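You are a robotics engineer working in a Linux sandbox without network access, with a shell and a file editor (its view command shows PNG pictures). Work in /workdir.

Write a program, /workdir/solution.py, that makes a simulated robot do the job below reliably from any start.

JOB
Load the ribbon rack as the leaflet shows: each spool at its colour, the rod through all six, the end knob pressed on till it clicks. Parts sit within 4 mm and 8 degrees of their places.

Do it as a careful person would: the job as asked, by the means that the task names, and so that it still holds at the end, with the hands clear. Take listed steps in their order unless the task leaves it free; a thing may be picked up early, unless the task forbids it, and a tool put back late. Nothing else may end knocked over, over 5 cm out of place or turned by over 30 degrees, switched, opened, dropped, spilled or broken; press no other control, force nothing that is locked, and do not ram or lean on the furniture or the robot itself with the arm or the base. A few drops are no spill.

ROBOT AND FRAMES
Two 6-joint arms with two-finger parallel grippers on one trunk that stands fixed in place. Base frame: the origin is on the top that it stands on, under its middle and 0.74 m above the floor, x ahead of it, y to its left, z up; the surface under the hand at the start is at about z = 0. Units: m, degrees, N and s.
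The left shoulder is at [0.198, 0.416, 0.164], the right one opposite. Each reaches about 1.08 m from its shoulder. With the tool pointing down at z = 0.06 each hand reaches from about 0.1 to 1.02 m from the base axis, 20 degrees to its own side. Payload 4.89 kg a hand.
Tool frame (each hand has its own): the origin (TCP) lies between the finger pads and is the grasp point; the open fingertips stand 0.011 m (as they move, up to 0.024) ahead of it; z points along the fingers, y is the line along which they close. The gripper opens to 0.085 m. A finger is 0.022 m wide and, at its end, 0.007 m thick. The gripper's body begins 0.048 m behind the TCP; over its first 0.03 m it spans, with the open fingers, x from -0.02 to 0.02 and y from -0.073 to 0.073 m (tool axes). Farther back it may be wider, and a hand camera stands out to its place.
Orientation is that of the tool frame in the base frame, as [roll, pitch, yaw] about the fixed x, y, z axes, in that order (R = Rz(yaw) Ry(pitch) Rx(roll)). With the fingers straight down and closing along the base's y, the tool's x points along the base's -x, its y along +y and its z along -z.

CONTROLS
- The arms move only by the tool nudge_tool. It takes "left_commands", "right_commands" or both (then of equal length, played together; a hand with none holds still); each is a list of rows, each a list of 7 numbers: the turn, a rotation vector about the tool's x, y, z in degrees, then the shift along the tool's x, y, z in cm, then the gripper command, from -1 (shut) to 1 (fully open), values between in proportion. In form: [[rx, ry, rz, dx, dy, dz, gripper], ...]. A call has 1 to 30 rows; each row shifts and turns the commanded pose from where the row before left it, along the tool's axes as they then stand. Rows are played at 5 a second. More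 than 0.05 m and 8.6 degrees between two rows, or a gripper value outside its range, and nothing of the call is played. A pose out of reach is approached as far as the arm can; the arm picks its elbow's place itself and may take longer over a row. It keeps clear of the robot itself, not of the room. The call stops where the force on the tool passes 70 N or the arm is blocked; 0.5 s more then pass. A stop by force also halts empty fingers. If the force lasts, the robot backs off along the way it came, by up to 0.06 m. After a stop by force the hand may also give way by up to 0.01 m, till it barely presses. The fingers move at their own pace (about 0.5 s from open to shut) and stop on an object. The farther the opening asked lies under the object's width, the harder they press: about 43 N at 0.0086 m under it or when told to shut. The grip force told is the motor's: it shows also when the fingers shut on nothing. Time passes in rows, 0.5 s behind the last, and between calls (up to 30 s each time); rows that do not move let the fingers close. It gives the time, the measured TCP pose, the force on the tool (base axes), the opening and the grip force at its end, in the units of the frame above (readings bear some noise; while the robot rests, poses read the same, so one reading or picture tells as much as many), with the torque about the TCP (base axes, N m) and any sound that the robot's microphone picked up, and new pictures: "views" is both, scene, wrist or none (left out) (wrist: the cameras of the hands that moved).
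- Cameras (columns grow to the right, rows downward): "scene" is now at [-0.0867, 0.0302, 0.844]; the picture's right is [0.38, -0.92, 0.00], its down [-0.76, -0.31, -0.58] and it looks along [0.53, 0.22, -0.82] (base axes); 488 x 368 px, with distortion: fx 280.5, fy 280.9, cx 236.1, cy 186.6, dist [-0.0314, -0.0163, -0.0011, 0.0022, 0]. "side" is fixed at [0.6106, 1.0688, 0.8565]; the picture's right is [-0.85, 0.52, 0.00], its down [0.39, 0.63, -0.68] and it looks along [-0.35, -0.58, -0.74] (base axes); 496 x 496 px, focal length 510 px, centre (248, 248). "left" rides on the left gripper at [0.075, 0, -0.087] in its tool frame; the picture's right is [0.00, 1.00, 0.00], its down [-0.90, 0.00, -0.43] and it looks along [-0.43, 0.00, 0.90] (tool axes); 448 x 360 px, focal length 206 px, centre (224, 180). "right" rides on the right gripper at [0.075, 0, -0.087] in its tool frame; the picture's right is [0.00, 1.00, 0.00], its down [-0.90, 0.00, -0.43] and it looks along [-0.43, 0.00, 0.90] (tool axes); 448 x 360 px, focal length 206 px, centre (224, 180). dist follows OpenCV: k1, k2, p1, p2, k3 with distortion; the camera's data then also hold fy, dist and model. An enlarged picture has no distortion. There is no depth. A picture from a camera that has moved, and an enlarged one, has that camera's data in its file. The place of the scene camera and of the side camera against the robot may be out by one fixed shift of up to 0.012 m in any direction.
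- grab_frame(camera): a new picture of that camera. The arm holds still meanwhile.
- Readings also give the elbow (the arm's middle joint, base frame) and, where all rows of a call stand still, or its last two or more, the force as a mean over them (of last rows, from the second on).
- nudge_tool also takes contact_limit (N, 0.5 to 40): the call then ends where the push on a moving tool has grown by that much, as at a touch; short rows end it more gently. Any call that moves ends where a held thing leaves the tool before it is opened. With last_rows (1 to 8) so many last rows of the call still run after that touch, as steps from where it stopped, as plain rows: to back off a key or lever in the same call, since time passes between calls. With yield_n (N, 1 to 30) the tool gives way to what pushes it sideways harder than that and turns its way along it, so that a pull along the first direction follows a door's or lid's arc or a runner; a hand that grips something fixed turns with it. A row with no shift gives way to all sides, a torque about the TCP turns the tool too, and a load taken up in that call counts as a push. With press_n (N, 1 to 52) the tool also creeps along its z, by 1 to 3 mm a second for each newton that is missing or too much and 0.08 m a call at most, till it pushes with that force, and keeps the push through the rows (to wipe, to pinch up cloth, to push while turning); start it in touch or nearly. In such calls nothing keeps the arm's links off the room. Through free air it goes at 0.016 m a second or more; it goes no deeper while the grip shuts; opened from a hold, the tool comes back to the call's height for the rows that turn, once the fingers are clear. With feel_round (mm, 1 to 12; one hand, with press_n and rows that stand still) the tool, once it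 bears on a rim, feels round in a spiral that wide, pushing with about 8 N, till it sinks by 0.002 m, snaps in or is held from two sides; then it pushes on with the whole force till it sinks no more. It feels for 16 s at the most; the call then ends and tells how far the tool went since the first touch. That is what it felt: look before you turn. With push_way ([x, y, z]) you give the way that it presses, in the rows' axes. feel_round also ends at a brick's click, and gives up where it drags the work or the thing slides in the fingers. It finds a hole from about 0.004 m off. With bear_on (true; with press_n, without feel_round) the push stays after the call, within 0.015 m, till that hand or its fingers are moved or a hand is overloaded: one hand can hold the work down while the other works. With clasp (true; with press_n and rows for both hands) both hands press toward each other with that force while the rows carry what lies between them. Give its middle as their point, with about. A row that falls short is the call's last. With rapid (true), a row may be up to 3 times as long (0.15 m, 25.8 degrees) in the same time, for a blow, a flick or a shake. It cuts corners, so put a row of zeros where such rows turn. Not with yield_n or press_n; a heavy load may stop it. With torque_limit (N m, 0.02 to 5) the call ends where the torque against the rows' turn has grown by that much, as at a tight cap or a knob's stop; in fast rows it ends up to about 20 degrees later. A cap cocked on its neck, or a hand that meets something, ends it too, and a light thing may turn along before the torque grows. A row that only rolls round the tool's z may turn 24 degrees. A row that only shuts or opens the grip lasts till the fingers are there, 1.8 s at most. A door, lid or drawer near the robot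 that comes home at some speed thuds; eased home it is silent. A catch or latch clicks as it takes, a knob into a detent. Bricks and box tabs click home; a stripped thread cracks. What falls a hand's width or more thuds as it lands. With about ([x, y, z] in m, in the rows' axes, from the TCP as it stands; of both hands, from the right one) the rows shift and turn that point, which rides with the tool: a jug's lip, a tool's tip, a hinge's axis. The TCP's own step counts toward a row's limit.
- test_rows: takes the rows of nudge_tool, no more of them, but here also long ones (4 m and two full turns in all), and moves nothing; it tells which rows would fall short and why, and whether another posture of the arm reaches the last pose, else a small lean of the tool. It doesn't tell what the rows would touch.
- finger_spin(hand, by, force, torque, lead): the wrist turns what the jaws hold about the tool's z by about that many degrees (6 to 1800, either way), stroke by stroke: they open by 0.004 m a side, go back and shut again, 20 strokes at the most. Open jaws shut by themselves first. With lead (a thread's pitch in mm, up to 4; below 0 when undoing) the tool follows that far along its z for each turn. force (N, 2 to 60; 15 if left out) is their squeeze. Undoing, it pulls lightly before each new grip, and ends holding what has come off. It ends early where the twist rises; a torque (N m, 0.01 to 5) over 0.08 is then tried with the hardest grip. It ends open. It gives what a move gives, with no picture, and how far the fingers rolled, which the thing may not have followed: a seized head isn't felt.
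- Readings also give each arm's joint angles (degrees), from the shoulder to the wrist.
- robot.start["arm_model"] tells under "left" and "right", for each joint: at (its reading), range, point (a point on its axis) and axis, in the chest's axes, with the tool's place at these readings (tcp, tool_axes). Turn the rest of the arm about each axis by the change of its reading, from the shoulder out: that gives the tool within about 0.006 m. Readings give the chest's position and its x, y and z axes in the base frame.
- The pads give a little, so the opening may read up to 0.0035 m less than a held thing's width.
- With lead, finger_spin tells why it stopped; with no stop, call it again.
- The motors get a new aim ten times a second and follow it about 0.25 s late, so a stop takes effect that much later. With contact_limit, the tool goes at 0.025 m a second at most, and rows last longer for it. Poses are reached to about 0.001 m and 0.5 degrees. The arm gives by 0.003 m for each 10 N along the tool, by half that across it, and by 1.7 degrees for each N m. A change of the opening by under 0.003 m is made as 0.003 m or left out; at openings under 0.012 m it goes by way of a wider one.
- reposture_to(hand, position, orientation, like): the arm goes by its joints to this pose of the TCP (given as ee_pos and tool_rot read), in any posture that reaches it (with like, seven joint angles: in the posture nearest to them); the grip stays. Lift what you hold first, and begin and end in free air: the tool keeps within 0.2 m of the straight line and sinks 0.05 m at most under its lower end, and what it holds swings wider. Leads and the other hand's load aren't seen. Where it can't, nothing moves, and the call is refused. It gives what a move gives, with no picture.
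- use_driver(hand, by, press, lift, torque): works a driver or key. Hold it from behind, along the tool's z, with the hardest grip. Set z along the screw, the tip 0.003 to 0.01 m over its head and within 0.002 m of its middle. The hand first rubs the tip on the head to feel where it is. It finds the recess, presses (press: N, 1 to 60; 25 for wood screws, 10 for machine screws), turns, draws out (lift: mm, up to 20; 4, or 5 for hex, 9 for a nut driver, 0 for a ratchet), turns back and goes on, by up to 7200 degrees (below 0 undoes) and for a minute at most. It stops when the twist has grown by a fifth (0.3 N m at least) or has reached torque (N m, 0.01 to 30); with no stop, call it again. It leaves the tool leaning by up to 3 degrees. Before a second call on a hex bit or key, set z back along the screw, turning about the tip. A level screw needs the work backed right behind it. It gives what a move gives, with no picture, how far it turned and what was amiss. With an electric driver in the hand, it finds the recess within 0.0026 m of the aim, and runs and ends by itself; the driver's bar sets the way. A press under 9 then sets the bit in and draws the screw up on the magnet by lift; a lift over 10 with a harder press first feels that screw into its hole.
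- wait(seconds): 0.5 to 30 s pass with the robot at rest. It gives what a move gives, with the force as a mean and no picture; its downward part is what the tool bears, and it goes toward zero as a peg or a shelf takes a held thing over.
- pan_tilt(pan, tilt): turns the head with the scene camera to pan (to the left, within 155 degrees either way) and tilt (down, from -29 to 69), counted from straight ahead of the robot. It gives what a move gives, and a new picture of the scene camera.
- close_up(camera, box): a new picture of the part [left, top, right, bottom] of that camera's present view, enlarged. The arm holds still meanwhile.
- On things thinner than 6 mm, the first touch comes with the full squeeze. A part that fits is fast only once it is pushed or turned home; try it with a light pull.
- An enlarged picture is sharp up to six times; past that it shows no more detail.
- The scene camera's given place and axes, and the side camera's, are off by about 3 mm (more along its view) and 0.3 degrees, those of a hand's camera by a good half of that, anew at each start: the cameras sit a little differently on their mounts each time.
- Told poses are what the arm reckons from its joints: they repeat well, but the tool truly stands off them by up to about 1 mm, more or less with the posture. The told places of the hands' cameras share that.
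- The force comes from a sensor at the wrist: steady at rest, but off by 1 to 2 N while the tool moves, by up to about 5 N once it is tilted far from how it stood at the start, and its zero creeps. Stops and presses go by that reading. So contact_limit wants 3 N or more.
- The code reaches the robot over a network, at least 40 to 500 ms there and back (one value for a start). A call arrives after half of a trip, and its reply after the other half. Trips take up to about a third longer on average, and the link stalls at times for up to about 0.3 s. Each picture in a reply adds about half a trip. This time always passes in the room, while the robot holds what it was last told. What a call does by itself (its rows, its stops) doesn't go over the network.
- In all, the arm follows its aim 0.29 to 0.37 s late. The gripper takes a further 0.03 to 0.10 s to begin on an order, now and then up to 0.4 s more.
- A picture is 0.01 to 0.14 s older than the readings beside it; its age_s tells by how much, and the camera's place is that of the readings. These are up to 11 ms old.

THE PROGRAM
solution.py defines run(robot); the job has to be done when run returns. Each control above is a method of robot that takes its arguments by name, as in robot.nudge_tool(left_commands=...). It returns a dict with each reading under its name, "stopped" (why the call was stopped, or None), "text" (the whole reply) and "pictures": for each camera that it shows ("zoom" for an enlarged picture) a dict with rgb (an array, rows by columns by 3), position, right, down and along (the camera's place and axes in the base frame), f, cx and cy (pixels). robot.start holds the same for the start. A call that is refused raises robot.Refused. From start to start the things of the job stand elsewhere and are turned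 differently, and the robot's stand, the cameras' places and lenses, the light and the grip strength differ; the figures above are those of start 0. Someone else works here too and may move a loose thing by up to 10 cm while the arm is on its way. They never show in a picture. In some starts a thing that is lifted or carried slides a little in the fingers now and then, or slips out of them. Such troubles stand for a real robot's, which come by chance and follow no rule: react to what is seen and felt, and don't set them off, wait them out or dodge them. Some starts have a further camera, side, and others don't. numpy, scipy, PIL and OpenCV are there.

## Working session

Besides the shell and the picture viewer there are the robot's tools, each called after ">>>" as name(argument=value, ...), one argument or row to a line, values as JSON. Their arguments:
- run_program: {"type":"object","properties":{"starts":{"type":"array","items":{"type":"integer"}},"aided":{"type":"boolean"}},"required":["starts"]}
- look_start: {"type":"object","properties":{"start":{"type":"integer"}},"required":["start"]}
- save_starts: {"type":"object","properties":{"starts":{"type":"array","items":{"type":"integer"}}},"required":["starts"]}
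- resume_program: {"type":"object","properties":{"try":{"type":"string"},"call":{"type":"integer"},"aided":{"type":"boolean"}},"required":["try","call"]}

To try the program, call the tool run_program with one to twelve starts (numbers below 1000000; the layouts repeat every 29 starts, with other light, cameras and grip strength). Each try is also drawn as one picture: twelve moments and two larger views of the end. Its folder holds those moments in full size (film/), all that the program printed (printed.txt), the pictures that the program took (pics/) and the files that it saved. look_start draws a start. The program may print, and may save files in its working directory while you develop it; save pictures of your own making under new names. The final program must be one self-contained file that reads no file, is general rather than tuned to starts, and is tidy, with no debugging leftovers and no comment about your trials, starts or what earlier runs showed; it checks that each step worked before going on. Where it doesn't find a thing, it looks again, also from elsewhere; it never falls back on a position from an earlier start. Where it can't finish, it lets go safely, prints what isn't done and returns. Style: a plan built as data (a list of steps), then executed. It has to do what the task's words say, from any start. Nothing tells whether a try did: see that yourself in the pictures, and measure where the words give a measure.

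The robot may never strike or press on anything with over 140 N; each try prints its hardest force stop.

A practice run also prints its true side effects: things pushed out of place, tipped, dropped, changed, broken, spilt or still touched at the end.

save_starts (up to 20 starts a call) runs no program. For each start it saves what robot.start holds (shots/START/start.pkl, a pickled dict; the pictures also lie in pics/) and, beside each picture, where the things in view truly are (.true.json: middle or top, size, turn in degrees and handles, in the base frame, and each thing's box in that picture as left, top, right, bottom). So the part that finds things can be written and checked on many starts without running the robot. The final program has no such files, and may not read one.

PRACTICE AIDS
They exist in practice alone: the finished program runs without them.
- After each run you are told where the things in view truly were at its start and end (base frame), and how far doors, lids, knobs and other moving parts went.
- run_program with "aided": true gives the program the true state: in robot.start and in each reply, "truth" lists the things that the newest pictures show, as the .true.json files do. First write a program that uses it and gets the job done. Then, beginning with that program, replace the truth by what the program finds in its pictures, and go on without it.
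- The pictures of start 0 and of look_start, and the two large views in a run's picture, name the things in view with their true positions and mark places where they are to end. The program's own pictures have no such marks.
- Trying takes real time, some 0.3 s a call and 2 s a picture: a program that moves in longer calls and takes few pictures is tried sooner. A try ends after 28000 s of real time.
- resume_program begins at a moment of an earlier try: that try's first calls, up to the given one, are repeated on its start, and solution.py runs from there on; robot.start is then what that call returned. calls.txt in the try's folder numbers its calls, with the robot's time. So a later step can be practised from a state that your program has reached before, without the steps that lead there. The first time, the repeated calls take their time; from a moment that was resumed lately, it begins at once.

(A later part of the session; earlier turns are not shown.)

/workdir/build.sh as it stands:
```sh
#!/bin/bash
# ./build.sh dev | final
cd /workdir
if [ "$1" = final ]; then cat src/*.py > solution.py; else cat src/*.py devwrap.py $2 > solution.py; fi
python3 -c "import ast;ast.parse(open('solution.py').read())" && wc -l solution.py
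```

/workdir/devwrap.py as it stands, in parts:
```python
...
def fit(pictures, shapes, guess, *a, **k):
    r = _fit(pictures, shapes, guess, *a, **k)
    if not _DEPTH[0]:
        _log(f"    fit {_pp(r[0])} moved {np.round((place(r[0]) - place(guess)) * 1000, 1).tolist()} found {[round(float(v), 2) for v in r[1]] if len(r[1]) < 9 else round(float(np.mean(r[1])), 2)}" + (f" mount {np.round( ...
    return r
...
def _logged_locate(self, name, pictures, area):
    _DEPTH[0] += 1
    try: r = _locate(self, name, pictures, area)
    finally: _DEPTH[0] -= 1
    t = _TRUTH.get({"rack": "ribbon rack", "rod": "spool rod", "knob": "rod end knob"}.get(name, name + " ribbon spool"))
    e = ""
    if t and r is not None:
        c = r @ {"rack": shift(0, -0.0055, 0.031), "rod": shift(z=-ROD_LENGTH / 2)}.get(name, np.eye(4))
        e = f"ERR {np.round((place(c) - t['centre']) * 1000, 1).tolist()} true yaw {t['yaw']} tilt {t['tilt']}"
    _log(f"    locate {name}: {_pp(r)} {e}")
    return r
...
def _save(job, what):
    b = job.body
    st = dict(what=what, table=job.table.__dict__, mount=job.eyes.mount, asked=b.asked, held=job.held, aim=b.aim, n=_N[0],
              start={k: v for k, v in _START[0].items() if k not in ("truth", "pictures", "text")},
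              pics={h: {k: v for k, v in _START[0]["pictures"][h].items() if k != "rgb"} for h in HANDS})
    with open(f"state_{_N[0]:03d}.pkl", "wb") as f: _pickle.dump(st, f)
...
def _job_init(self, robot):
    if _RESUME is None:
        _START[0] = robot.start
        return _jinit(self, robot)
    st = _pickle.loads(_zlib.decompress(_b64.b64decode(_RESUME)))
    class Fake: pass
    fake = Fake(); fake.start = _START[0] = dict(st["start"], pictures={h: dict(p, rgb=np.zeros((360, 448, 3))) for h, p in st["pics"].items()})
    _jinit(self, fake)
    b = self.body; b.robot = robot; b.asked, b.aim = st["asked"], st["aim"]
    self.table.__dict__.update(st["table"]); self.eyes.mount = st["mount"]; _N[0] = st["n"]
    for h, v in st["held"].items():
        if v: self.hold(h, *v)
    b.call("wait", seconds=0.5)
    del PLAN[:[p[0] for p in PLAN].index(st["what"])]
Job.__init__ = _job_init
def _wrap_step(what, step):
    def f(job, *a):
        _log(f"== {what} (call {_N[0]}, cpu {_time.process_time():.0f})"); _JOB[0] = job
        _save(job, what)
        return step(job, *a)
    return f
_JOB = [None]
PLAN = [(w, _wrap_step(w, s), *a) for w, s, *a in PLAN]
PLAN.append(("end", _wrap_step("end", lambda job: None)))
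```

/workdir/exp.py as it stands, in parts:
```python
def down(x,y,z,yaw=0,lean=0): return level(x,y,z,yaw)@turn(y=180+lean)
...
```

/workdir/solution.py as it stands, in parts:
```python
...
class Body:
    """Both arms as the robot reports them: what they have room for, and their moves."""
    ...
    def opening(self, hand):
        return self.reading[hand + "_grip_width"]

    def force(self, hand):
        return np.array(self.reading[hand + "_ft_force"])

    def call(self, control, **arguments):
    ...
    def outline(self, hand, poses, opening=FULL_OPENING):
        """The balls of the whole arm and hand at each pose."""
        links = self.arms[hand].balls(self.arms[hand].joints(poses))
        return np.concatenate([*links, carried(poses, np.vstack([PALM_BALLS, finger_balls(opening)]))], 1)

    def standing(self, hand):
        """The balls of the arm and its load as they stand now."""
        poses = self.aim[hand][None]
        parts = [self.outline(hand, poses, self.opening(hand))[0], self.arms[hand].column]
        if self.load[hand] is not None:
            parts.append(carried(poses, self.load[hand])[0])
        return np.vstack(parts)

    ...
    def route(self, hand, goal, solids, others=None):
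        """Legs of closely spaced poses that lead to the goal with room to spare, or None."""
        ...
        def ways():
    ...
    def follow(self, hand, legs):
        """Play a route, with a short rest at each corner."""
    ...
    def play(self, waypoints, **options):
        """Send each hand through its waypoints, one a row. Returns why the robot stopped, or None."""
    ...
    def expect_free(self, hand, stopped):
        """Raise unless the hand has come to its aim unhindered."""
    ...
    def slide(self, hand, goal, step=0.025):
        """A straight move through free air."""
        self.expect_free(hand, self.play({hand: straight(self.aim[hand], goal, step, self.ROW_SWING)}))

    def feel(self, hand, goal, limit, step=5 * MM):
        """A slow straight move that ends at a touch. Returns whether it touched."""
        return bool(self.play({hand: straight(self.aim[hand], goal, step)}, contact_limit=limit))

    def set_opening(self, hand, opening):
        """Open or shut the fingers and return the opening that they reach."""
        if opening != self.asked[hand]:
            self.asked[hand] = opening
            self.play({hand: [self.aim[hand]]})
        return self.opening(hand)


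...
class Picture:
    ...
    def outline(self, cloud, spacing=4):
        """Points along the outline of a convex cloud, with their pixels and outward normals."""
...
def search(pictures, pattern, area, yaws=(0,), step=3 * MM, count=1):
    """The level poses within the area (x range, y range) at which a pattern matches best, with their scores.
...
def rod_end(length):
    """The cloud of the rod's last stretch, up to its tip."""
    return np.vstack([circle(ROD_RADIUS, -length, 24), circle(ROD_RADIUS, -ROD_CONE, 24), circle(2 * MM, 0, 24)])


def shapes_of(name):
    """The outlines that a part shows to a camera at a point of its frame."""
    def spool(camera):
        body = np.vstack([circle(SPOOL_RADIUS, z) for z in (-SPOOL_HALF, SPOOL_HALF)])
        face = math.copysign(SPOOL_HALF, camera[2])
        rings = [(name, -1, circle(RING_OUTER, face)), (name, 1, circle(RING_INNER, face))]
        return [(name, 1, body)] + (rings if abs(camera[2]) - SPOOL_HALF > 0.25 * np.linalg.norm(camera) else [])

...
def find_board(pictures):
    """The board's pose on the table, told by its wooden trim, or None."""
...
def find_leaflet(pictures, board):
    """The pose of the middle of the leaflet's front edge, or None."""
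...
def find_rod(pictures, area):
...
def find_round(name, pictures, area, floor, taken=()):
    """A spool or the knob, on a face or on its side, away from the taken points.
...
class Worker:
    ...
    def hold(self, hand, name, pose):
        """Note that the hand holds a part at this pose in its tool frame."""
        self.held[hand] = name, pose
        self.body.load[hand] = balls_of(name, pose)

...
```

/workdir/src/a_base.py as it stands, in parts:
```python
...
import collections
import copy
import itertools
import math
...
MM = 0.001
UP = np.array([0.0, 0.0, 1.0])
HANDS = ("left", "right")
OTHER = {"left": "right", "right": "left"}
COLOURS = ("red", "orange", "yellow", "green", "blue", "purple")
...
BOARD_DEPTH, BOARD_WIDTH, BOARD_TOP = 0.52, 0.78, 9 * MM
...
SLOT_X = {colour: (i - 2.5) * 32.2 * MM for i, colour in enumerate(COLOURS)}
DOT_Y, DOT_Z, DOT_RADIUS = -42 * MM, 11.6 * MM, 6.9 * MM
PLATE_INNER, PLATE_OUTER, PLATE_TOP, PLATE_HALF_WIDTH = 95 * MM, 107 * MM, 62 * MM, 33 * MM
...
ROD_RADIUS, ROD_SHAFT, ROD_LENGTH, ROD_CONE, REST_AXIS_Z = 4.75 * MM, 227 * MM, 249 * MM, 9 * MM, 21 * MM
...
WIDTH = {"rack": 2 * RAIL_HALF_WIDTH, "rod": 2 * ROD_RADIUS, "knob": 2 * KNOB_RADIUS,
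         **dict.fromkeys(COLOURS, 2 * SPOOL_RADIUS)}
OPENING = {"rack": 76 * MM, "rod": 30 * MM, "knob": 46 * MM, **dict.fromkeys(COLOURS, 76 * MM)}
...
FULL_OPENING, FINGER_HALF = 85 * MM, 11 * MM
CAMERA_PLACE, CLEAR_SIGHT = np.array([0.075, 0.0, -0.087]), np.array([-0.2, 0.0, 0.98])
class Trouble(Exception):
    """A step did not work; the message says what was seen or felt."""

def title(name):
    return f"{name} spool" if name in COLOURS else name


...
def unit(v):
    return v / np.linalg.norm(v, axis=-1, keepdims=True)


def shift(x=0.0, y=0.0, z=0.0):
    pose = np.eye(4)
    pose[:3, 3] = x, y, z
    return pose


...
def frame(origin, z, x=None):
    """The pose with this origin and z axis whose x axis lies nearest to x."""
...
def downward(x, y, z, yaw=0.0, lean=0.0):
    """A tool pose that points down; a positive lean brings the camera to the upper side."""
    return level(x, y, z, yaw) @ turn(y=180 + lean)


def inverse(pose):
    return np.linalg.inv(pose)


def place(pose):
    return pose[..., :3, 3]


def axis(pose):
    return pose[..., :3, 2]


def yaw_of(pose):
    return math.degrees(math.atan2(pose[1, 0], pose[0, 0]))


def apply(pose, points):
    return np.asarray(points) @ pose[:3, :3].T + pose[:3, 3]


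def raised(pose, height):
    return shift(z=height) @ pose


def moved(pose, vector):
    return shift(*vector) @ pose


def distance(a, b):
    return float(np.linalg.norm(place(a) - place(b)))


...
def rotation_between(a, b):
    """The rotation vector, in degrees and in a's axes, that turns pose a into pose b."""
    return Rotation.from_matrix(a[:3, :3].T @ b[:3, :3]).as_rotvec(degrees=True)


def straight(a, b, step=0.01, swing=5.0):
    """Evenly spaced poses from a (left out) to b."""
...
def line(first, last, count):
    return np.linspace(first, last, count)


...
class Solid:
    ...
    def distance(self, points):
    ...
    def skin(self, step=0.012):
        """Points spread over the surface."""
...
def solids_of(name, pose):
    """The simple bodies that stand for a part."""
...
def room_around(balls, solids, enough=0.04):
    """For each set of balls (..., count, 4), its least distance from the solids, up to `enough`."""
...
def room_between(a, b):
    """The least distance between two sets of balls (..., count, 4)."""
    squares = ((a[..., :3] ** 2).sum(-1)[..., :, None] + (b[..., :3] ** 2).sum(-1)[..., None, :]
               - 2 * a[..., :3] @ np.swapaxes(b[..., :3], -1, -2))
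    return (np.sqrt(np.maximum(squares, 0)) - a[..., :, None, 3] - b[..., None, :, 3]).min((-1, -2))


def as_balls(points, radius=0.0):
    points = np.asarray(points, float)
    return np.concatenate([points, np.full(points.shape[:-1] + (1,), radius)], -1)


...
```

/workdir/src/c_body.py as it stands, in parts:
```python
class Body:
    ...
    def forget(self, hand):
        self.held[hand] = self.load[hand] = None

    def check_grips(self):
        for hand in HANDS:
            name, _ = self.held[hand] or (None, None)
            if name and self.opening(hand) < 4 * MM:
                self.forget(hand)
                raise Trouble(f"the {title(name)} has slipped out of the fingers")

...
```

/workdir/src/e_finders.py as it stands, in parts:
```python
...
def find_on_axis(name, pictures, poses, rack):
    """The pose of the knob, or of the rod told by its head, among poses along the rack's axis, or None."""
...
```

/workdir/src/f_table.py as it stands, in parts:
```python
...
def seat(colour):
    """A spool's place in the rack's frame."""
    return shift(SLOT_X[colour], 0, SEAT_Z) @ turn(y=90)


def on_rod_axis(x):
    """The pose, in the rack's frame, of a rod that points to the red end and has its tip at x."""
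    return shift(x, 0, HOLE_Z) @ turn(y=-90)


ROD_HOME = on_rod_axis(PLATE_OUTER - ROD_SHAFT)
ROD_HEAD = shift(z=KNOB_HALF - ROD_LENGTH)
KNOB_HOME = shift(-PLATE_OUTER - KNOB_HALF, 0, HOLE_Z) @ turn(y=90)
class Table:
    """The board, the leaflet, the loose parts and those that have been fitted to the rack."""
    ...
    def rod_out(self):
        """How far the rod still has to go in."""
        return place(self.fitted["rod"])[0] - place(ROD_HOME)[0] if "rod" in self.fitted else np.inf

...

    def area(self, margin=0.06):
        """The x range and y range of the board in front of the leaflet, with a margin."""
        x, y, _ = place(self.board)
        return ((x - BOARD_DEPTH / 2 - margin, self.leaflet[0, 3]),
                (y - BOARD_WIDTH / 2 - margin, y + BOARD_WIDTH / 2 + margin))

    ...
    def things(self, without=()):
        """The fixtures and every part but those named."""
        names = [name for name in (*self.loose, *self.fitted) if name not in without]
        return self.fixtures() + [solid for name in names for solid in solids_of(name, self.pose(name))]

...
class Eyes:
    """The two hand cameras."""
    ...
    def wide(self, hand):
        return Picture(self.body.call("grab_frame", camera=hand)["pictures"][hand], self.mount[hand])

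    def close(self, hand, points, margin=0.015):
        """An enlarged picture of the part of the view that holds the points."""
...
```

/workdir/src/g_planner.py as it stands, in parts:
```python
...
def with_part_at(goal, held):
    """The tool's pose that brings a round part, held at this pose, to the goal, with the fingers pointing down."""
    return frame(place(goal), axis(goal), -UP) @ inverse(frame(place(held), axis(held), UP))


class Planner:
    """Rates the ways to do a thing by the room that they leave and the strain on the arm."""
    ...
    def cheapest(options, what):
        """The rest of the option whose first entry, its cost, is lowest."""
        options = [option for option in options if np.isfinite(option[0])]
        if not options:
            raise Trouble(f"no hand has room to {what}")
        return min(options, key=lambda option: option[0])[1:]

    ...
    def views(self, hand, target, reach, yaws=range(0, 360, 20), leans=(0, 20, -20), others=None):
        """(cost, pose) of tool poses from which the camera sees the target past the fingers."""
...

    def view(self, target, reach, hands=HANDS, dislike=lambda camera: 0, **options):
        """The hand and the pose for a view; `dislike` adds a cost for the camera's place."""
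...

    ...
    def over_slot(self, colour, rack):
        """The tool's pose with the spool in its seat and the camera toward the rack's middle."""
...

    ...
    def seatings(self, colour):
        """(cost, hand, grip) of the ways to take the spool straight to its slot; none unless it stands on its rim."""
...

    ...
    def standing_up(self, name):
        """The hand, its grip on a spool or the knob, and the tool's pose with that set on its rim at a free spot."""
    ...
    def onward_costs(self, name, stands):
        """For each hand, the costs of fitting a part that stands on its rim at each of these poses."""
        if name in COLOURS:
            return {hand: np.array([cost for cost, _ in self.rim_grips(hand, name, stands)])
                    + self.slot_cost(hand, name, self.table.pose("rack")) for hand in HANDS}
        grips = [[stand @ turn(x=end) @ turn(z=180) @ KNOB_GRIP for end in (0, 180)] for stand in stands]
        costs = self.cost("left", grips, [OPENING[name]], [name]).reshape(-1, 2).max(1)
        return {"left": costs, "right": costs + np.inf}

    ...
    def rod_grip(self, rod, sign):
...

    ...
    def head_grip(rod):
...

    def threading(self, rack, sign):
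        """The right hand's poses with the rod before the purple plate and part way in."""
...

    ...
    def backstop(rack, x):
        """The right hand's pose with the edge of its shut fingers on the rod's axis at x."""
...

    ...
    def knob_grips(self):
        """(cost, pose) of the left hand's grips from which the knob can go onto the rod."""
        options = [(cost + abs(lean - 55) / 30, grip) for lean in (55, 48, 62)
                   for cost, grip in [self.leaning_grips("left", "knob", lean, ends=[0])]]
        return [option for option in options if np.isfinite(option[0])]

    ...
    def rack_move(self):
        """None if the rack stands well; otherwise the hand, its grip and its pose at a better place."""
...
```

```bash
cd /workdir && sed -i 's/stand @ turn(x=end) @ turn(z=180) @ KNOB_GRIP/stand @ turn(x=end) @ KNOB_GRIP/' src/g_planner.py && cat > src/h_hands.py <<'EOF'


# ---------------------------------------------------------------- moving about, looking, taking and setting down

def around(pose, margin):
    """The x range and y range around a pose."""
    return tuple((middle - margin, middle + margin) for middle in place(pose)[:2])


def key_points(name, pose):
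    """Points that a picture of the part has to hold."""
    if name == "rack":
        return apply(pose, [(SLOT_X[colour], DOT_Y, DOT_Z) for colour in COLOURS])
    return np.vstack([solid.skin(0.03) for solid in solids_of(name, pose)])


def above(point):
    """A cost for a camera's place that grows with its distance from the upright through the point."""
    return lambda camera: 20 * math.dist(camera[:2], point[:2])


class Worker:
    """The robot at its table: what every step of the job is made of."""

    ARM_GAP, TOUCH = 0.04, 5.0

    def __init__(self, robot):
        self.body, self.table = Body(robot), Table()
        self.eyes, self.planner = Eyes(self.body), Planner(self.body, self.table)
        self.taken_at, self.way_out = {}, {}

    # Moving about.

    def travel(self, hand, goal, then=(), other_stays=False):
        """Take the hand to the goal, with the other arm clear of it there and at the poses that follow."""
        body, other = self.body, OTHER[hand]
        needed = body.outline(hand, np.array([goal, *then])).reshape(-1, 4)
        if not other_stays and room_between(needed, body.standing(other)) < self.ARM_GAP:
            self.park(other, needed)
        legs = body.route(hand, goal, self.table.solids(), body.standing(other))
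        if legs is None and not other_stays:
            self.park(other, np.vstack([needed, body.standing(hand)]))
            legs = body.route(hand, goal, self.table.solids(), body.standing(other))
        if legs is None:
            raise Trouble(f"the {hand} hand finds no free way")
        body.follow(hand, legs)

    def park(self, hand, needed):
        """Take the arm up and away from the balls that mark the room needed."""
        body, arm = self.body, self.body.arms[hand]
        now, solids = arm.joints(body.aim[hand]), self.table.solids()
        joints = np.array([(pan, lift, elbow, lift + elbow, 90, np.clip(now[5], -120, 120))
                           for pan in range(-105, 31, 15) for lift, elbow in ((0, 88), (-25, 105), (-15, 70))], float)
        poses = arm.poses(joints)
        gaps = np.array([room_between(balls, needed) for balls in body.outline(hand, poses)])
        merits = np.minimum(gaps, 0.2) - np.abs(joints - now).max(1) / 1500
        for i in np.argsort(-merits)[:8]:
            legs = body.route(hand, poses[i], solids, body.standing(OTHER[hand])) if gaps[i] > 0.01 else None
            if legs is not None:
                return body.follow(hand, legs)
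        raise Trouble(f"the {hand} arm cannot get out of the way")

    def rise(self, hand, height):
        self.body.slide(hand, raised(self.body.aim[hand], height), 0.02)

    def approach(self, hand, goal):
        """Go straight to the goal, where nothing should be touched."""
        if self.body.feel(hand, goal, self.TOUCH):
            raise Trouble(f"the {hand} hand touched something on its way in")
        self.body.expect_free(hand, None)

    def settle(self, hand, goal, tolerance=0.4 * MM, point=(0, 0, 0)):
        """Trim the aim until this point of the tool frame reads as standing where the goal has it."""
        for _ in range(3):
            miss = apply(goal, point) - apply(self.body.pose(hand), point)
            if np.linalg.norm(miss) < tolerance:
                return
            self.approach(hand, moved(self.body.aim[hand], 0.7 * miss))

    def way_to(self, hand, goal, direction):
        """How far the hand still is from the goal along a direction."""
        return (place(goal) - place(self.body.pose(hand))) @ direction

    # Looking.

    def face(self, points, reach, other_stays=False, **options):
        """Bring a camera to where it sees the points. Returns its hand."""
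        body, middle = self.body, (points.min(0) + points.max(0)) / 2
        if other_stays:
            options["others"] = body.standing(OTHER[options["hands"][0]])
        hand, pose = self.planner.view(middle, reach, **options)
        width = min(0.15, np.linalg.norm(points - middle, axis=1).max())
        sight = line((*middle, width), (*apply(pose, CAMERA_PLACE), 0.03), 6)
        if not other_stays and room_between(sight, body.standing(OTHER[hand])) < 0:
            self.park(OTHER[hand], np.vstack([sight, body.outline(hand, pose[None])[0]]))
        self.travel(hand, pose, other_stays=other_stays)
        return hand

    def look(self, points, reach, **options):
        """An enlarged picture of the points from a place chosen for it."""
        return self.eyes.close(self.face(points, reach, **options), points)

    def locate(self, name, pictures, area):
        table = self.table
        if name == "rack":
            return find_rack(pictures, area)
        if name == "rod":
            return find_rod(pictures, area)
        has_head = name == "knob" and ("rod" in table.loose or "rod" in table.fitted)
        heads = [place(table.pose("rod") @ ROD_HEAD)] if has_head else []
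        return find_round(name, pictures, area, table.floor, heads, table.loose.get(name))

    def measure(self, hand, name):
        """Look at a loose part from where the hand stands. Returns how far it lies from where it was thought."""
        before = self.table.pose(name)
        middle = before @ shift(z=-ROD_LENGTH / 2) if name == "rod" else before
        pose = self.locate(name, [self.eyes.close(hand, key_points(name, before))], around(middle, 0.012))
        if pose is None:
            pose = self.locate(name, [self.eyes.wide(hand)], around(middle, 0.12))
        if pose is None:
            raise Trouble(f"the {title(name)} is not where it was")
        if name in COLOURS or name == "knob":
            sign = math.copysign(1, axis(pose) @ axis(before)) if name in COLOURS else 1
            spin = before[:3, 0] if abs(axis(pose) @ before[:3, 0]) < 0.9 else None
            pose = frame(place(pose), sign * axis(pose), spin)
        self.table.loose[name] = pose
        return np.linalg.norm(key_points(name, pose) - key_points(name, before), axis=1).max()

    def inspect(self, name, reach=0.22, **options):
        """Bring a camera over a loose part and measure it."""
        for _ in range(3):
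            hand = self.face(key_points(name, self.table.pose(name)), reach, **options)
            if self.measure(hand, name) < 0.012:
                return
        raise Trouble(f"the {title(name)} does not stay in place")

    def refit_rack(self, pictures, dots=3):
        """Measure the rack in pictures that show at least so many of its dots. Returns how far it had moved."""
        before = self.table.pose("rack")
        freedom = (5 * MM, 5 * MM, 0.5 * MM * (len(pictures) > 1), 0, 0, 3)
        pose, found, _ = fit(pictures, shapes_of("rack"), raised(before, BOARD_TOP - before[2, 3]), freedom, 6 * MM)
        if np.sum(np.greater(found, 0.6)) < dots:
            raise Trouble("the rack is not where it was")
        self.table.loose["rack"] = pose
        return np.linalg.norm(key_points("rack", pose) - key_points("rack", before), axis=1).max()

    def refit_held(self, hand, picture):
        """Measure how a spool or the knob lies in the fingers."""
        tool, (name, held) = self.body.pose(hand), self.body.held[hand]
        pose, found, _ = fit([picture], shapes_of(name), tool @ held, (3 * MM, 0.5 * MM, 2 * MM, 0, 4, 0.5),
                             WIDTH[name] / 5, tool[:3, :3])
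        if max(found) < 0.6:
            raise Trouble(f"the {title(name)} does not lie in the fingers as it was taken")
        self.body.hold(hand, name, inverse(tool) @ pose)

    # Taking and setting down.

    def take(self, hand, name, grip, look=True):
        """Grip a part at the planned pose. Returns False if the part has been moved and a new plan is due."""
        body, grip = self.body, inverse(self.table.pose(name)) @ grip
        body.set_opening(hand, OPENING[name])
        planned = self.table.pose(name) @ grip
        self.travel(hand, raised(planned, Planner.HOVER), [planned])
        if look and self.measure(hand, name) > 6 * MM:
            return False
        goal = self.table.pose(name) @ grip
        self.approach(hand, raised(goal, 0.06))
        self.approach(hand, goal)
        self.settle(hand, goal, 0.8 * MM)
        self.shut(hand, name)
        self.taken_at[hand] = body.aim[hand]
        body.hold(hand, name, inverse(body.pose(hand)) @ self.table.loose.pop(name))
        return True

    def shut(self, hand, name):
        reached = self.body.set_opening(hand, 0.0)
        if not -3.5 * MM < reached - WIDTH[name] < 2 * MM:
            raise Trouble(f"the {hand} fingers shut to {reached / MM:.0f} mm, not to {WIDTH[name] / MM:.0f} mm")

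    def release(self, hand, opening):
        """Open the fingers. Returns the pose of what they held."""
        pose = self.body.pose(hand) @ self.body.held[hand][1]
        self.body.forget(hand)
        self.body.set_opening(hand, opening)
        return pose

    def set_down(self, hand, goal, slack=0.012):
        """Lower the held part until it bears, within `slack` of the goal's height, let go of it and rise."""
        body, (name, _) = self.body, self.body.held[hand]
        self.travel(hand, raised(goal, 0.025), [goal, raised(goal, Planner.HOVER)])
        if not body.feel(hand, raised(goal, 8 * MM), 4.0):
            body.feel(hand, raised(goal, -8 * MM), 4.0, 2 * MM)
        if self.way_to(hand, goal, -UP) > slack:
            raise Trouble(f"something lies where the {title(name)} was to stand")
        self.table.loose[name] = self.release(hand, OPENING[name])
        body.slide(hand, raised(body.aim[hand], 0.015), 5 * MM)
        self.rise(hand, Planner.HOVER - 0.015)

    def let_go(self):
        """Back each hand out of the work, raise it and put back what it still holds."""
        body = self.body
        body.call("wait", seconds=1.0)
        body.check_grips()
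        for hand in HANDS:
            if not body.held[hand] and body.asked[hand] == 0 and body.opening(hand) > 2 * MM:
                body.set_opening(hand, min(body.opening(hand) + 0.016, FULL_OPENING))
            if hand in self.way_out and body.feel(hand, self.way_out.pop(hand), 20.0) and body.held[hand]:
                self.release(hand, OPENING[body.held[hand][0]])
            body.feel(hand, raised(body.aim[hand], np.clip(0.2 - body.aim[hand][2, 3], 0, 0.07)), 15.0)
        for hand in HANDS:
            if body.held[hand]:
                self.set_down(hand, self.taken_at[hand], np.inf)

    def withdraw(self):
        """Take both hands high and away from the board."""
        body = self.body
        middle = (0.4, 0.0, 0.0) if self.table.board is None else place(self.table.board)
        for hand in HANDS:
            self.park(hand, np.vstack([body.standing(OTHER[hand]), (*middle, 0.15)]))
            if not body.held[hand]:
                body.set_opening(hand, FULL_OPENING)
EOF
cat > src/i_job.py <<'EOF'


# ---------------------------------------------------------------- the steps of the job

class Job(Worker):
    """Each step looks at how things stand, does what is left of it and checks the result."""

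    MOST_PRESS = 55.0

    def undone(self):
        """What the job still lacks, in words."""
        fitted = self.table.fitted
        lacks = [f"the {colour} spool is not in its slot" for colour in COLOURS if colour not in fitted]
        lacks += ["the rod is not through"] * int(self.table.rod_out() > 2.5 * MM)
        return lacks + ["the knob is not on"] * ("knob" not in fitted)

    # Finding things.

    def find_work(self):
        body, table = self.body, self.table
        if table.board is not None:
            return
        body.play({hand: straight(aim, raised(aim, max(0.0, 0.4 - aim[2, 3])), 0.04) for hand, aim in body.aim.items()})
        pictures = []
        for x, y in ((0.3, 0.35), (0.34, 0.15), (0.26, 0.5)):
            for hand, side in (("right", -1), ("left", 1)):
                self.travel(hand, downward(x, side * y, 0.4))
                pictures.append(self.eyes.wide(hand))
            board = find_board(pictures)
            leaflet = None if board is None else find_leaflet(pictures, board)
            if leaflet is not None:
                table.board, table.leaflet = board, leaflet
                return
        raise Trouble("the board and its leaflet are not to be seen")

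    def overviews(self):
        """Ever more pictures of the board, from straight above and then from other sides, with the area to search."""
        (front, back), _ = self.table.area(0.06)
        corners = np.array([(x, y, 0) for x in (-0.175, 0.175) for y in (-0.225, 0.225)])
        for yaw, lean, spread, margin in ((0, 0, 0.2, 0.06), (180, 15, 0.3, 0.06), (90, 0, 0.12, 0.15), (-90, 0, 0.4, 0.3)):
            pictures = []
            for y in (-spread, spread):
                middle = ((front + back) / 2, self.table.board[1, 3] + y, BOARD_TOP)
                with contextlib.suppress(NoRoom):
                    hand = self.face(middle + corners, 0.44, yaws=yaw + np.array([0, -25, 25]), leans=(lean,))
                    pictures.append(self.eyes.close(hand, middle + corners) if margin < 0.1 else self.eyes.wide(hand))
            if pictures:
                yield pictures, self.table.area(margin)

    def seek(self, names):
        """Look over the table until all the named parts are found."""
        table, missing = self.table, list(names)
        table.surveyed = False
        for pictures, area in self.overviews():
            for name in list(missing):
                pose = self.locate(name, pictures, area)
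                if pose is not None:
                    table.loose[name] = pose
                    missing.remove(name)
            if not missing:
                return
        raise Trouble(f"the {title(missing[0])} is not to be seen")

    def calibrate(self, hand):
        """Learn how the hand's camera sits on its mount, from the rack's dots seen from all sides."""
        if hand in self.eyes.checked:
            return
        if not self.rack_known:
            self.find_rack()
        self.inspect("rack", 0.26, hands=[hand])
        rack = self.table.pose("rack")
        dots, pictures = key_points("rack", rack), []
        options = self.planner.views(hand, dots.mean(0), 0.24, range(0, 360, 15), (0, -25, 25))
        for yaw in (-135, -45, 45, 135):
            wanted = downward(0, 0, 0, yaw)
            pose, = self.planner.cheapest([(cost + np.linalg.norm(rotation_between(pose, wanted)) / 25, pose)
                                           for cost, pose in options], "look at the rack")
            self.travel(hand, pose)
            pictures.append(self.eyes.close(hand, dots))
        rack, found, mount = fit(pictures, shapes_of("rack"), rack, (0.01, 0.01, 0.5 * MM, 0, 0, 3), 6 * MM,
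                                 mount_freedom=(2 * MM,) * 3 + (0.2,) * 3)
        if np.mean(found) < 0.7:
            raise Trouble("the views of the rack do not agree")
        self.table.loose["rack"], self.eyes.mount[hand] = rack, mount
        self.eyes.checked.add(hand)

    def find_rack(self):
        self.seek(["rack"])

    def find_parts(self):
        """See what is in the rack and find every other part."""
        table = self.table
        self.review_slots()
        if len(table.fitted) >= len(COLOURS) and "knob" not in table.fitted:
            self.review_rod()
        missing = [name for name in ("rod", "knob", *COLOURS) if name not in table.fitted]
        if missing:
            self.seek(missing)
        if "rest" not in table.loose:
            rod = table.pose("rod")
            x, y, _ = place(rod @ shift(z=-ROD_LENGTH / 2))
            table.loose["rest"] = frame((x, y, BOARD_TOP), UP, np.cross(axis(rod), UP))
        table.surveyed = True

    def review_slots(self):
        """See from above which spools sit in their slots."""
        table = self.table
        rack = table.pose("rack")
        points = np.vstack([key_points("rack", rack)] + [key_points(name, rack @ seat(name)) for name in COLOURS])
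        picture = self.look(points, 0.27, dislike=above(apply(rack, [0, -0.03, 0])))
        self.refit_rack([picture])
        rack = table.pose("rack")
        for colour in COLOURS:
            pose, found, _ = fit([picture], shapes_of(colour, 1), rack @ seat(colour),
                                 (2 * MM, 2 * MM, MM, 0, 3, 3), 5 * MM, rack[:3, :3])
            if found[0] > 0.4 and distance(pose, rack @ seat(colour)) < 4.5 * MM:
                table.fitted[colour] = seat(colour)
                table.loose.pop(colour, None)
            elif "rod" not in table.fitted:
                table.fitted.pop(colour, None)

    def review_rod(self, other_stays=False):
        """See with the right hand's camera whether the rod is in the rack, and how far."""
        table = self.table
        rack, out = table.pose("rack"), min(table.rod_out(), 0.15)
        head = rack @ ROD_HOME @ shift(z=-out) @ ROD_HEAD
        picture = self.look(np.vstack([key_points("knob", head @ shift(z=-0.02)), key_points("rack", rack)[2:]]), 0.24,
                            hands=["right"], other_stays=other_stays,
                            dislike=above(apply(rack, [PLATE_OUTER + 0.02, -0.03, 0])))
        self.refit_rack([picture])
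        rack = table.pose("rack")
        rod = find_on_axis("rod", [picture], [rack @ ROD_HOME @ shift(z=-z) for z in np.arange(0, out + 0.03, 0.01)], rack)
        if rod is None:
            table.fitted.pop("rod", None)
        else:
            table.fitted["rod"] = inverse(rack) @ rod
            table.loose.pop("rod", None)

    # The rack and the spools.

    def turn_rack(self):
        """Stand the empty rack across the board, its purple end to the right, where both ends can be reached."""
        for _ in range(4):
            move = None if self.table.fitted else self.planner.rack_move()
            if move is None:
                return
            hand, grip, goal = move
            if self.take(hand, "rack", grip):
                self.rise(hand, 0.02)
                self.set_down(hand, goal)
            self.inspect("rack")
        raise Trouble("the rack does not come to stand where both its ends can be reached")

    def pick_up(self, name, ways):
        """Take a spool or the knob in one of the ways that lead to its place; while there is none, set it on its rim."""
        for _ in range(6):
            options = ways()
            if options:
                hand, grip = self.planner.cheapest(options, f"take the {title(name)}")
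                if self.take(hand, name, grip):
                    self.rise(hand, 0.03)
                    return hand
            else:
                hand, grip, stand = self.planner.standing_up(name)
                if self.take(hand, name, grip):
                    self.rise(hand, 0.035)
                    self.set_down(hand, stand)
        raise Trouble(f"the {title(name)} does not stay in place")

    def load_spool(self, colour):
        """Stand the spool on its rim, take it from above and lower it into the slot at its dot."""
        body, table = self.body, self.table
        if colour in table.fitted:
            return
        hand = self.pick_up(colour, lambda: self.planner.seatings(colour))
        if not any(self.lower_spool(hand, colour) for _ in range(4)):
            raise Trouble(f"the {colour} spool does not go down into its slot")
        self.release(hand, 0.068)
        table.fitted[colour] = seat(colour)
        body.slide(hand, raised(body.aim[hand], 0.03), 0.01)
        self.rise(hand, 0.05)

    def lower_spool(self, hand, colour):
        """Measure the held spool and the rack in one picture and lower the spool. Returns whether it is seated."""
        body, table = self.body, self.table
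        over = self.planner.over_slot(colour, table.pose("rack"))
        self.travel(hand, raised(over, 0.074), [over])
        tool, dots = body.pose(hand), key_points("rack", table.pose("rack"))
        near = dots[np.argsort(np.linalg.norm(dots - place(tool @ shift(0.045)), axis=1))[:4]]
        picture = self.eyes.close(hand, np.vstack([near, key_points(colour, tool @ body.held[hand][1])]), 8 * MM)
        self.refit_held(hand, picture)
        if self.refit_rack([picture], 2) > 5 * MM:
            return False
        rack, (_, held) = table.pose("rack"), body.held[hand]
        goal = with_part_at(frame(place(rack @ seat(colour)), over[:3, 0] @ rack[:3, 0] * rack[:3, 0]),
                            frame(place(held), axis(held) * axis(held)[0]))
        clear_of_plate = moved(goal, 1.5 * MM * goal[:3, 0] * (colour in ("red", "purple")))
        self.approach(hand, raised(clear_of_plate, 0.06))
        if not body.feel(hand, raised(clear_of_plate, 0.021), 4.0):
            self.settle(hand, raised(goal, 0.021))
            body.feel(hand, raised(body.aim[hand], -0.026), 4.0, 2.5 * MM)
        if self.way_to(hand, goal, -UP) < 3 * MM:
            return True
        body.slide(hand, raised(body.aim[hand], 0.06), 0.015)
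        return False

    def check_spools(self):
        if "rod" not in self.table.fitted:
            self.review_slots()
        for colour in COLOURS:
            if colour not in self.table.fitted:
                raise Trouble(f"the {colour} spool does not sit in its slot")

    # The rod.

    def start_rod(self):
        """Take the rod by its shaft and slide its first half in from the purple end."""
        table, planner = self.table, self.planner
        if "rod" in table.fitted:
            return
        heading = yaw_of(frame((0, 0, 0), UP, axis(table.pose("rod"))))
        self.inspect("rod", 0.24, hands=["right"], yaws=heading + np.array([-110, -90, -70, 70, 90, 110]))
        rod, rack = table.pose("rod"), table.pose("rack")
        costs = [(planner.cost("right", [planner.rod_grip(rod, sign), *planner.threading(rack, sign)],
                               [OPENING["rod"]], ["rod"]).sum(), sign) for sign in (1, -1)]
        sign, = planner.cheapest(costs, "take the rod")
        self.take("right", "rod", planner.rod_grip(rod, sign), look=False)
        self.rise("right", 0.03)
        if not any(self.insert_rod(sign, drop) for drop in (0.5 * MM, 2 * MM, -MM)):
            raise Trouble("the rod does not slide in")
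        table.fitted["rod"] = inverse(table.pose("rack")) @ self.release("right", OPENING["rod"])
        self.way_out.clear()
        self.rise("right", 0.05)

    def insert_rod(self, sign, drop):
        """Slide the held rod in, this much under the holes' middle. Returns whether it went in."""
        body = self.body
        self.line_up_rod(sign)
        self.brace_rack()
        rack, (_, held) = self.table.pose("rack"), body.held["right"]
        before = with_part_at(raised(rack @ on_rod_axis(PLATE_OUTER + 4 * MM), -drop), held)
        inside = moved(before, -(Planner.ROD_FIRST_DEPTH + 4 * MM) * rack[:3, 0])
        self.way_out["right"] = moved(before, 0.016 * rack[:3, 0])
        if not body.feel("right", before, self.TOUCH):
            self.settle("right", before, 0.6 * MM, place(held))
            body.feel("right", moved(body.aim["right"], place(inside) - place(before)), 8.0)
        if self.way_to("right", inside, -rack[:3, 0]) < 0.02:
            return True
        body.slide("right", self.way_out["right"], 8 * MM)
        self.way_out.clear()
        self.unbrace_rack()
        return False

    def line_up_rod(self, sign):
        """Hold the rod before the purple plate and measure it against the rack with the other hand's camera."""
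        body, table = self.body, self.table
        rack = table.pose("rack")
        before, inside = self.planner.threading(rack, sign)
        self.travel("right", raised(before, 0.03), [before, inside])
        self.approach("right", before)
        tool = body.pose("right")
        rod = tool @ body.held["right"][1]
        shaft = apply(rod, line((0, 0, -0.13), (0, 0, 0), 8))
        wood = solids_of("rest", table.pose("rest")) + solids_of("rack", rack)

        def dislike(camera):
            sight = unit(shaft - camera)
            behind = as_balls(line(shaft + 0.01 * sight, shaft + 0.08 * sight, 8).reshape(-1, 3))
            return 3 * np.abs(sight @ axis(rod)).mean() + 2 * (room_around(behind, wood) < 0.012)

        pictures = [self.look(np.vstack([shaft, key_points("rack", rack)[2:]]), 0.22, hands=["left"], other_stays=True,
                              dislike=dislike, yaws=range(0, 360, 15), leans=leans)
                    for leans in ((0, 12), (-25, -35, 50, 60))]
        self.refit_rack(pictures, 4)
        rod, found, _ = fit(pictures, lambda _: [("wood", 1, rod_end(0.13)), ("wood", 1, rod_end(0.02))], rod,
                            (5 * MM, 3 * MM, 8 * MM, 0.7, 3, 0), 0.012, frame(place(rod), axis(rod), UP)[:3, :3])
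        if np.mean(found) < 0.5:
            raise Trouble("the rod does not lie in the fingers as it was taken")
        body.hold("right", "rod", inverse(tool) @ rod)

    def brace_rack(self):
        """Set the left fingers behind the red plate, on both sides of its hole, unless they are there."""
        rack = self.table.pose("rack")
        brace, clear = (moved(self.planner.brace(rack), -gap * rack[:3, 0]) for gap in (1.5 * MM, 9.5 * MM))
        if distance(self.body.aim["left"], brace) > 8 * MM:
            self.body.set_opening("left", OPENING["rod"])
            self.travel("left", raised(clear, Planner.HOVER), [clear], other_stays=True)
            self.approach("left", clear)
            self.body.feel("left", brace, self.TOUCH, 2 * MM)

    def unbrace_rack(self):
        self.body.slide("left", moved(self.body.aim["left"], -8 * MM * self.table.pose("rack")[:3, 0]), 4 * MM)
        self.rise("left", Planner.HOVER)

    def push_rod(self):
        """Take the rod by its head and push it on, held level, until the head lies on the purple plate."""
        body, table = self.body, self.table
        if table.rod_out() < 2.5 * MM:
            return
        self.brace_rack()
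        self.review_rod(other_stays=True)
        rack, grip = table.pose("rack"), self.planner.head_grip(table.pose("rod"))
        body.set_opening("right", OPENING["knob"])
        self.travel("right", raised(grip, 0.05), [grip], other_stays=True)
        self.approach("right", grip)
        self.settle("right", grip, 0.6 * MM)
        self.shut("right", "knob")
        inward = -rack[:3, 0]
        home, aim = (moved(pose, table.rod_out() * inward) for pose in (body.pose("right"), body.aim["right"]))
        for aside, drop in ((0, 0.5), (0, 1.5), (0, -1), (1, 0.5), (-1, 0.5), (0, 2.5)):
            goal = moved(aim, rack[:3, :3] @ [-4 * MM, aside * MM, -drop * MM])
            body.feel("right", goal, 12.0)
            out = self.way_to("right", home, inward)
            table.fitted["rod"] = ROD_HOME @ shift(z=-max(out, 0))
            if out < 1.5 * MM:
                break
            body.slide("right", moved(goal, -(out + 0.012) * inward), 5 * MM)
        body.set_opening("right", OPENING["knob"])
        self.unbrace_rack()
        self.rise("right", Planner.HOVER)
        self.review_rod()
        if table.rod_out() > 2.5 * MM:
            raise Trouble("the rod's head does not lie on the purple plate")

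    # The knob.

    def fit_knob(self):
        """Press the knob onto the rod's tip, with the right fingers behind the rod's head, until it clicks."""
        body, table = self.body, self.table
        if "knob" in table.fitted:
            return
        self.pick_up("knob", self.planner.knob_grips)
        self.back_rod()
        if not any(self.offer_knob(drop) and self.press_knob() for drop in (0, 1.5 * MM, -1.5 * MM)):
            raise Trouble("the knob does not click")
        self.release("left", OPENING["knob"])
        body.expect_free("left", body.play({hand: straight(body.aim[hand], self.way_out.pop(hand)) for hand in HANDS}))
        for hand in HANDS:
            self.rise(hand, Planner.HOVER)

    def back_rod(self):
        """Set the shut right fingers behind the rod's head."""
        body, table = self.body, self.table
        body.set_opening("right", OPENING["rod"])
        self.review_rod()
        if table.rod_out() > 4 * MM:
            raise Trouble("the rod has slid back")
        rack, end = table.pose("rack"), place(ROD_HOME)[0] + ROD_LENGTH
        behind = self.planner.backstop(rack, end + 0.012)
        body.set_opening("right", 0.0)
        self.travel("right", raised(behind, Planner.HOVER), [behind])
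        self.approach("right", behind)
        self.way_out["right"] = behind
        body.feel("right", self.planner.backstop(rack, end + 0.5 * MM), self.TOUCH, 2 * MM)

    def offer_knob(self, drop):
        """Slide the knob onto the rod's tip, this much under the hole's middle. Returns whether it went on."""
        body, table = self.body, self.table
        if "left" in self.way_out:
            body.slide("left", self.way_out.pop("left"), 5 * MM)
        dots = key_points("rack", table.pose("rack"))[:4]
        self.refit_rack([self.look(dots, 0.24, hands=["left"], other_stays=True)])
        knob = raised(table.pose("rack") @ KNOB_HOME, -drop)
        far = with_part_at(knob @ shift(z=-0.03), body.held["left"][1])
        self.travel("left", raised(far, 0.03), [far], other_stays=True)
        self.refit_held("left", self.eyes.close("left", key_points("knob", body.pose("left") @ body.held["left"][1])))
        held = body.held["left"][1]
        far, near, home = (with_part_at(knob @ shift(z=-gap), held) for gap in (0.03, 0.018, 0))
        self.approach("left", far)
        self.way_out["left"] = far
        self.approach("left", near)
        self.settle("left", near, 0.4 * MM, place(held))
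        body.feel("left", moved(body.aim["left"], place(home) - place(near)), 4.0, 2 * MM)
        return self.way_to("left", home, axis(knob)) < 7 * MM

    def press_knob(self):
        """Move the hands toward each other, ever harder, and then ease off. Returns whether the knob clicked."""
        body, along = self.body, self.table.pose("rack")[:3, 0]
        eased, unloaded = dict(body.aim), body.force("left")
        body.clicked = False
        for _ in range(25):
            stopped = body.play({hand: [moved(body.aim[hand], step * along)]
                                 for hand, step in (("left", 1.2 * MM), ("right", -0.8 * MM))})
            if body.clicked or stopped or (unloaded - body.force("left")) @ along > self.MOST_PRESS:
                break
        body.play({hand: straight(body.aim[hand], eased[hand], 3 * MM) for hand in HANDS})
        if body.clicked:
            self.table.fitted["knob"] = KNOB_HOME
        return body.clicked

    def check_knob(self):
        """See that the knob sits on the rod, against the red plate."""
        table = self.table
        rack = table.pose("rack")
        picture = self.look(np.vstack([key_points("knob", rack @ KNOB_HOME), key_points("rack", rack)[:4]]), 0.22,
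                            dislike=above(apply(rack, [-PLATE_OUTER - 0.02, -0.03, 0])))
        self.refit_rack([picture])
        rack = table.pose("rack")
        knob = find_on_axis("knob", [picture], [rack @ KNOB_HOME], rack)
        if knob is None or distance(knob, rack @ KNOB_HOME) > 4 * MM:
            table.fitted.pop("knob")
            raise Trouble("the knob does not sit against the red plate")
EOF
cat > src/j_plan.py <<'EOF'


# ---------------------------------------------------------------- the plan

Step = collections.namedtuple("Step", "what action arguments", defaults=[()])

PLAN = [
    Step("find the board", Job.find_work),
    Step("find the rack", Job.find_rack),
    *[Step(f"check the {hand} camera", Job.calibrate, [hand]) for hand in HANDS],
    Step("find the parts", Job.find_parts),
    Step("stand the rack where both ends can be reached", Job.turn_rack),
    *[Step(f"put the {colour} spool at its dot", Job.load_spool, [colour]) for colour in COLOURS],
    Step("check the six spools", Job.check_spools),
    Step("start the rod in the purple end", Job.start_rod),
    Step("push the rod through", Job.push_rod),
    Step("press the knob on at the red end", Job.fit_knob),
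    Step("check the knob", Job.check_knob),
    Step("take the hands clear", Job.withdraw),
]
RETREAT = [Step("let go", Job.let_go), Step("take the hands clear", Job.withdraw)]
ATTEMPTS = 4


def run(robot):
    """Work through the plan. After a trouble, retreat and go through it again: finished steps pass at once."""
    job, steps = Job(robot), collections.deque(PLAN)
    failures = collections.Counter()
    while steps:
        step = steps.popleft()
        try:
            step.action(job, *step.arguments)
        except Trouble as trouble:
            print(f"Could not {step.what}: {trouble}.")
            failures[step.what] += 1
            if max(failures.values()) < ATTEMPTS:
                steps = collections.deque(RETREAT + PLAN)
            elif failures[step.what] == ATTEMPTS:
                steps = collections.deque(RETREAT)
    undone = job.undone()
    print("Not done: " + "; ".join(undone) + "." if undone else "The rack is loaded and the knob has clicked.")
EOF
python3 - <<'EOF'
def sub(path, old, new, count=1):
    s = open(path).read()
    assert old in s, (path, old)
    open(path, "w").write(s.replace(old, new) if count == 0 else s.replace(old, new, count))
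sub("/workdir/src/a_base.py", "import copy\n", "import contextlib\nimport copy\n")
sub("/workdir/src/a_base.py", '''def title(name)''', '''class NoRoom(Trouble):
    """No pose serves for what was to be done."""


def title(name)''')
sub("/workdir/src/g_planner.py", 'raise Trouble(f"no hand has room to {what}")', 'raise NoRoom(f"no hand has room to {what}")')
sub("/workdir/src/g_planner.py", '''        """(cost, pose) of the left hand's grips from which the knob can go onto the rod."""
        options = [(cost + abs(lean - 55) / 30, grip)''', '''        """(cost, hand, grip) of the ways to take the knob straight to the rod."""
        options = [(cost + abs(lean - 55) / 30, "left", grip)''')
sub("/workdir/src/i_job.py", '''        if not self.rack_known:
            self.find_rack()
''', '')
sub("/workdir/src/f_table.py", "def area(self, margin=0.06)", "def area(self, margin)")
P="/workdir/devwrap.py"
sub(P, "held=job.held", "held=b.held, taken_at=job.taken_at, way_out=job.way_out, checked=job.eyes.checked")
sub(P, '''        if v: self.hold(h, *v)
''', '''        if v: b.hold(h, *v)
    self.taken_at, self.way_out, self.eyes.checked = st["taken_at"], st["way_out"], st["checked"]
''')
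sub(P, '''    del PLAN[:[p[0] for p in PLAN].index(st["what"])]
''', '''    _SKIP[0] = st["what"]
''')
sub(P, '''    def f(job, *a):
''', '''    def f(job, *a):
        if _SKIP[0] not in (None, what): return
        _SKIP[0] = None
''')
sub(P, '''PLAN = [(w, _wrap_step(w, s), *a) for w, s, *a in PLAN]
PLAN.append(("end", _wrap_step("end", lambda job: None)))''', '''_SKIP = [None]
PLAN = [Step(w, _wrap_step(w, s), a) for w, s, a in PLAN]
RETREAT = [Step(w, _wrap_step(w, s), a) for w, s, a in RETREAT]''')
sub(P, '''{"rack": shift(0, -0.0055, 0.031)''', '''{"rack": shift(0, -0.0055, 0.031)''')
EOF
./build.sh dev; python3 -m pyflakes solution.py 2>&1 | head; awk 'length>120 {print FILENAME": "FNR": "length}' src/*.py
```

```text
1972 solution.py
python3.13: No module named pyflakes
src/i_job.py: 40: 124
src/i_job.py: 130: 123
src/i_job.py: 153: 121
```

```bash
cd /workdir && python3 - <<'EOF'
def sub(path, old, new, count=1):
    s = open(path).read()
    assert old in s, (path, old)
    open(path, "w").write(s.replace(old, new) if count == 0 else s.replace(old, new, count))
P="/workdir/src/i_job.py"
sub(P, '''        if len(table.fitted) >= len(COLOURS) and "knob" not in table.fitted:
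''', '''        if "rest" in table.loose and "rod" not in table.loose and "knob" not in table.fitted:
''')
sub(P, '''        for yaw, lean, spread, margin in ((0, 0, 0.2, 0.06), (180, 15, 0.3, 0.06), (90, 0, 0.12, 0.15), (-90, 0, 0.4, 0.3)):
''', '''        rounds = ((0, 0, 0.2, 0.06), (180, 15, 0.3, 0.06), (90, 0, 0.12, 0.15), (-90, 0, 0.4, 0.3))
        for yaw, lean, spread, margin in rounds:
''')
sub(P, '''        rod = find_on_axis("rod", [picture], [rack @ ROD_HOME @ shift(z=-z) for z in np.arange(0, out + 0.03, 0.01)], rack)
''', '''        guesses = [rack @ ROD_HOME @ shift(z=-z) for z in np.arange(0, out + 0.03, 0.01)]
        rod = find_on_axis("rod", [picture], guesses, rack)
''')
sub(P, '''"""Take a spool or the knob in one of the ways that lead to its place; while there is none, set it on its rim."""''',
 '''"""Take a spool or the knob in a way that leads to its place; while there is none, set it on its rim."""''')
P="/workdir/src/h_hands.py"
sub(P, '''        for hand in HANDS:
            if body.held[hand]:
                self.set_down(hand, self.taken_at[hand], np.inf)
''', '''        for hand in HANDS:
            with contextlib.suppress(Trouble):
                if body.held[hand]:
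                    self.set_down(hand, self.taken_at[hand], np.inf)
            if body.held[hand]:
                body.feel(hand, raised(body.aim[hand], -body.aim[hand][2, 3]), 4.0)
                self.release(hand, OPENING[body.held[hand][0]])
                self.rise(hand, Planner.HOVER)
''')
EOF
./build.sh dev; cat > lg.sh <<'EOF'
#!/bin/bash
# ./lg.sh RUNPREFIX [pattern]
cd /workdir; for d in runs/$1*; do echo "--- $d"; grep -E "${2:-TROUBLE|heard|STOP [^t]}" $d/log.txt | cut -c1-${3:-200}; tail -n 4 $d/printed.txt | cut -c1-250; done
EOF
chmod +x lg.sh
```

```text
1979 solution.py
```

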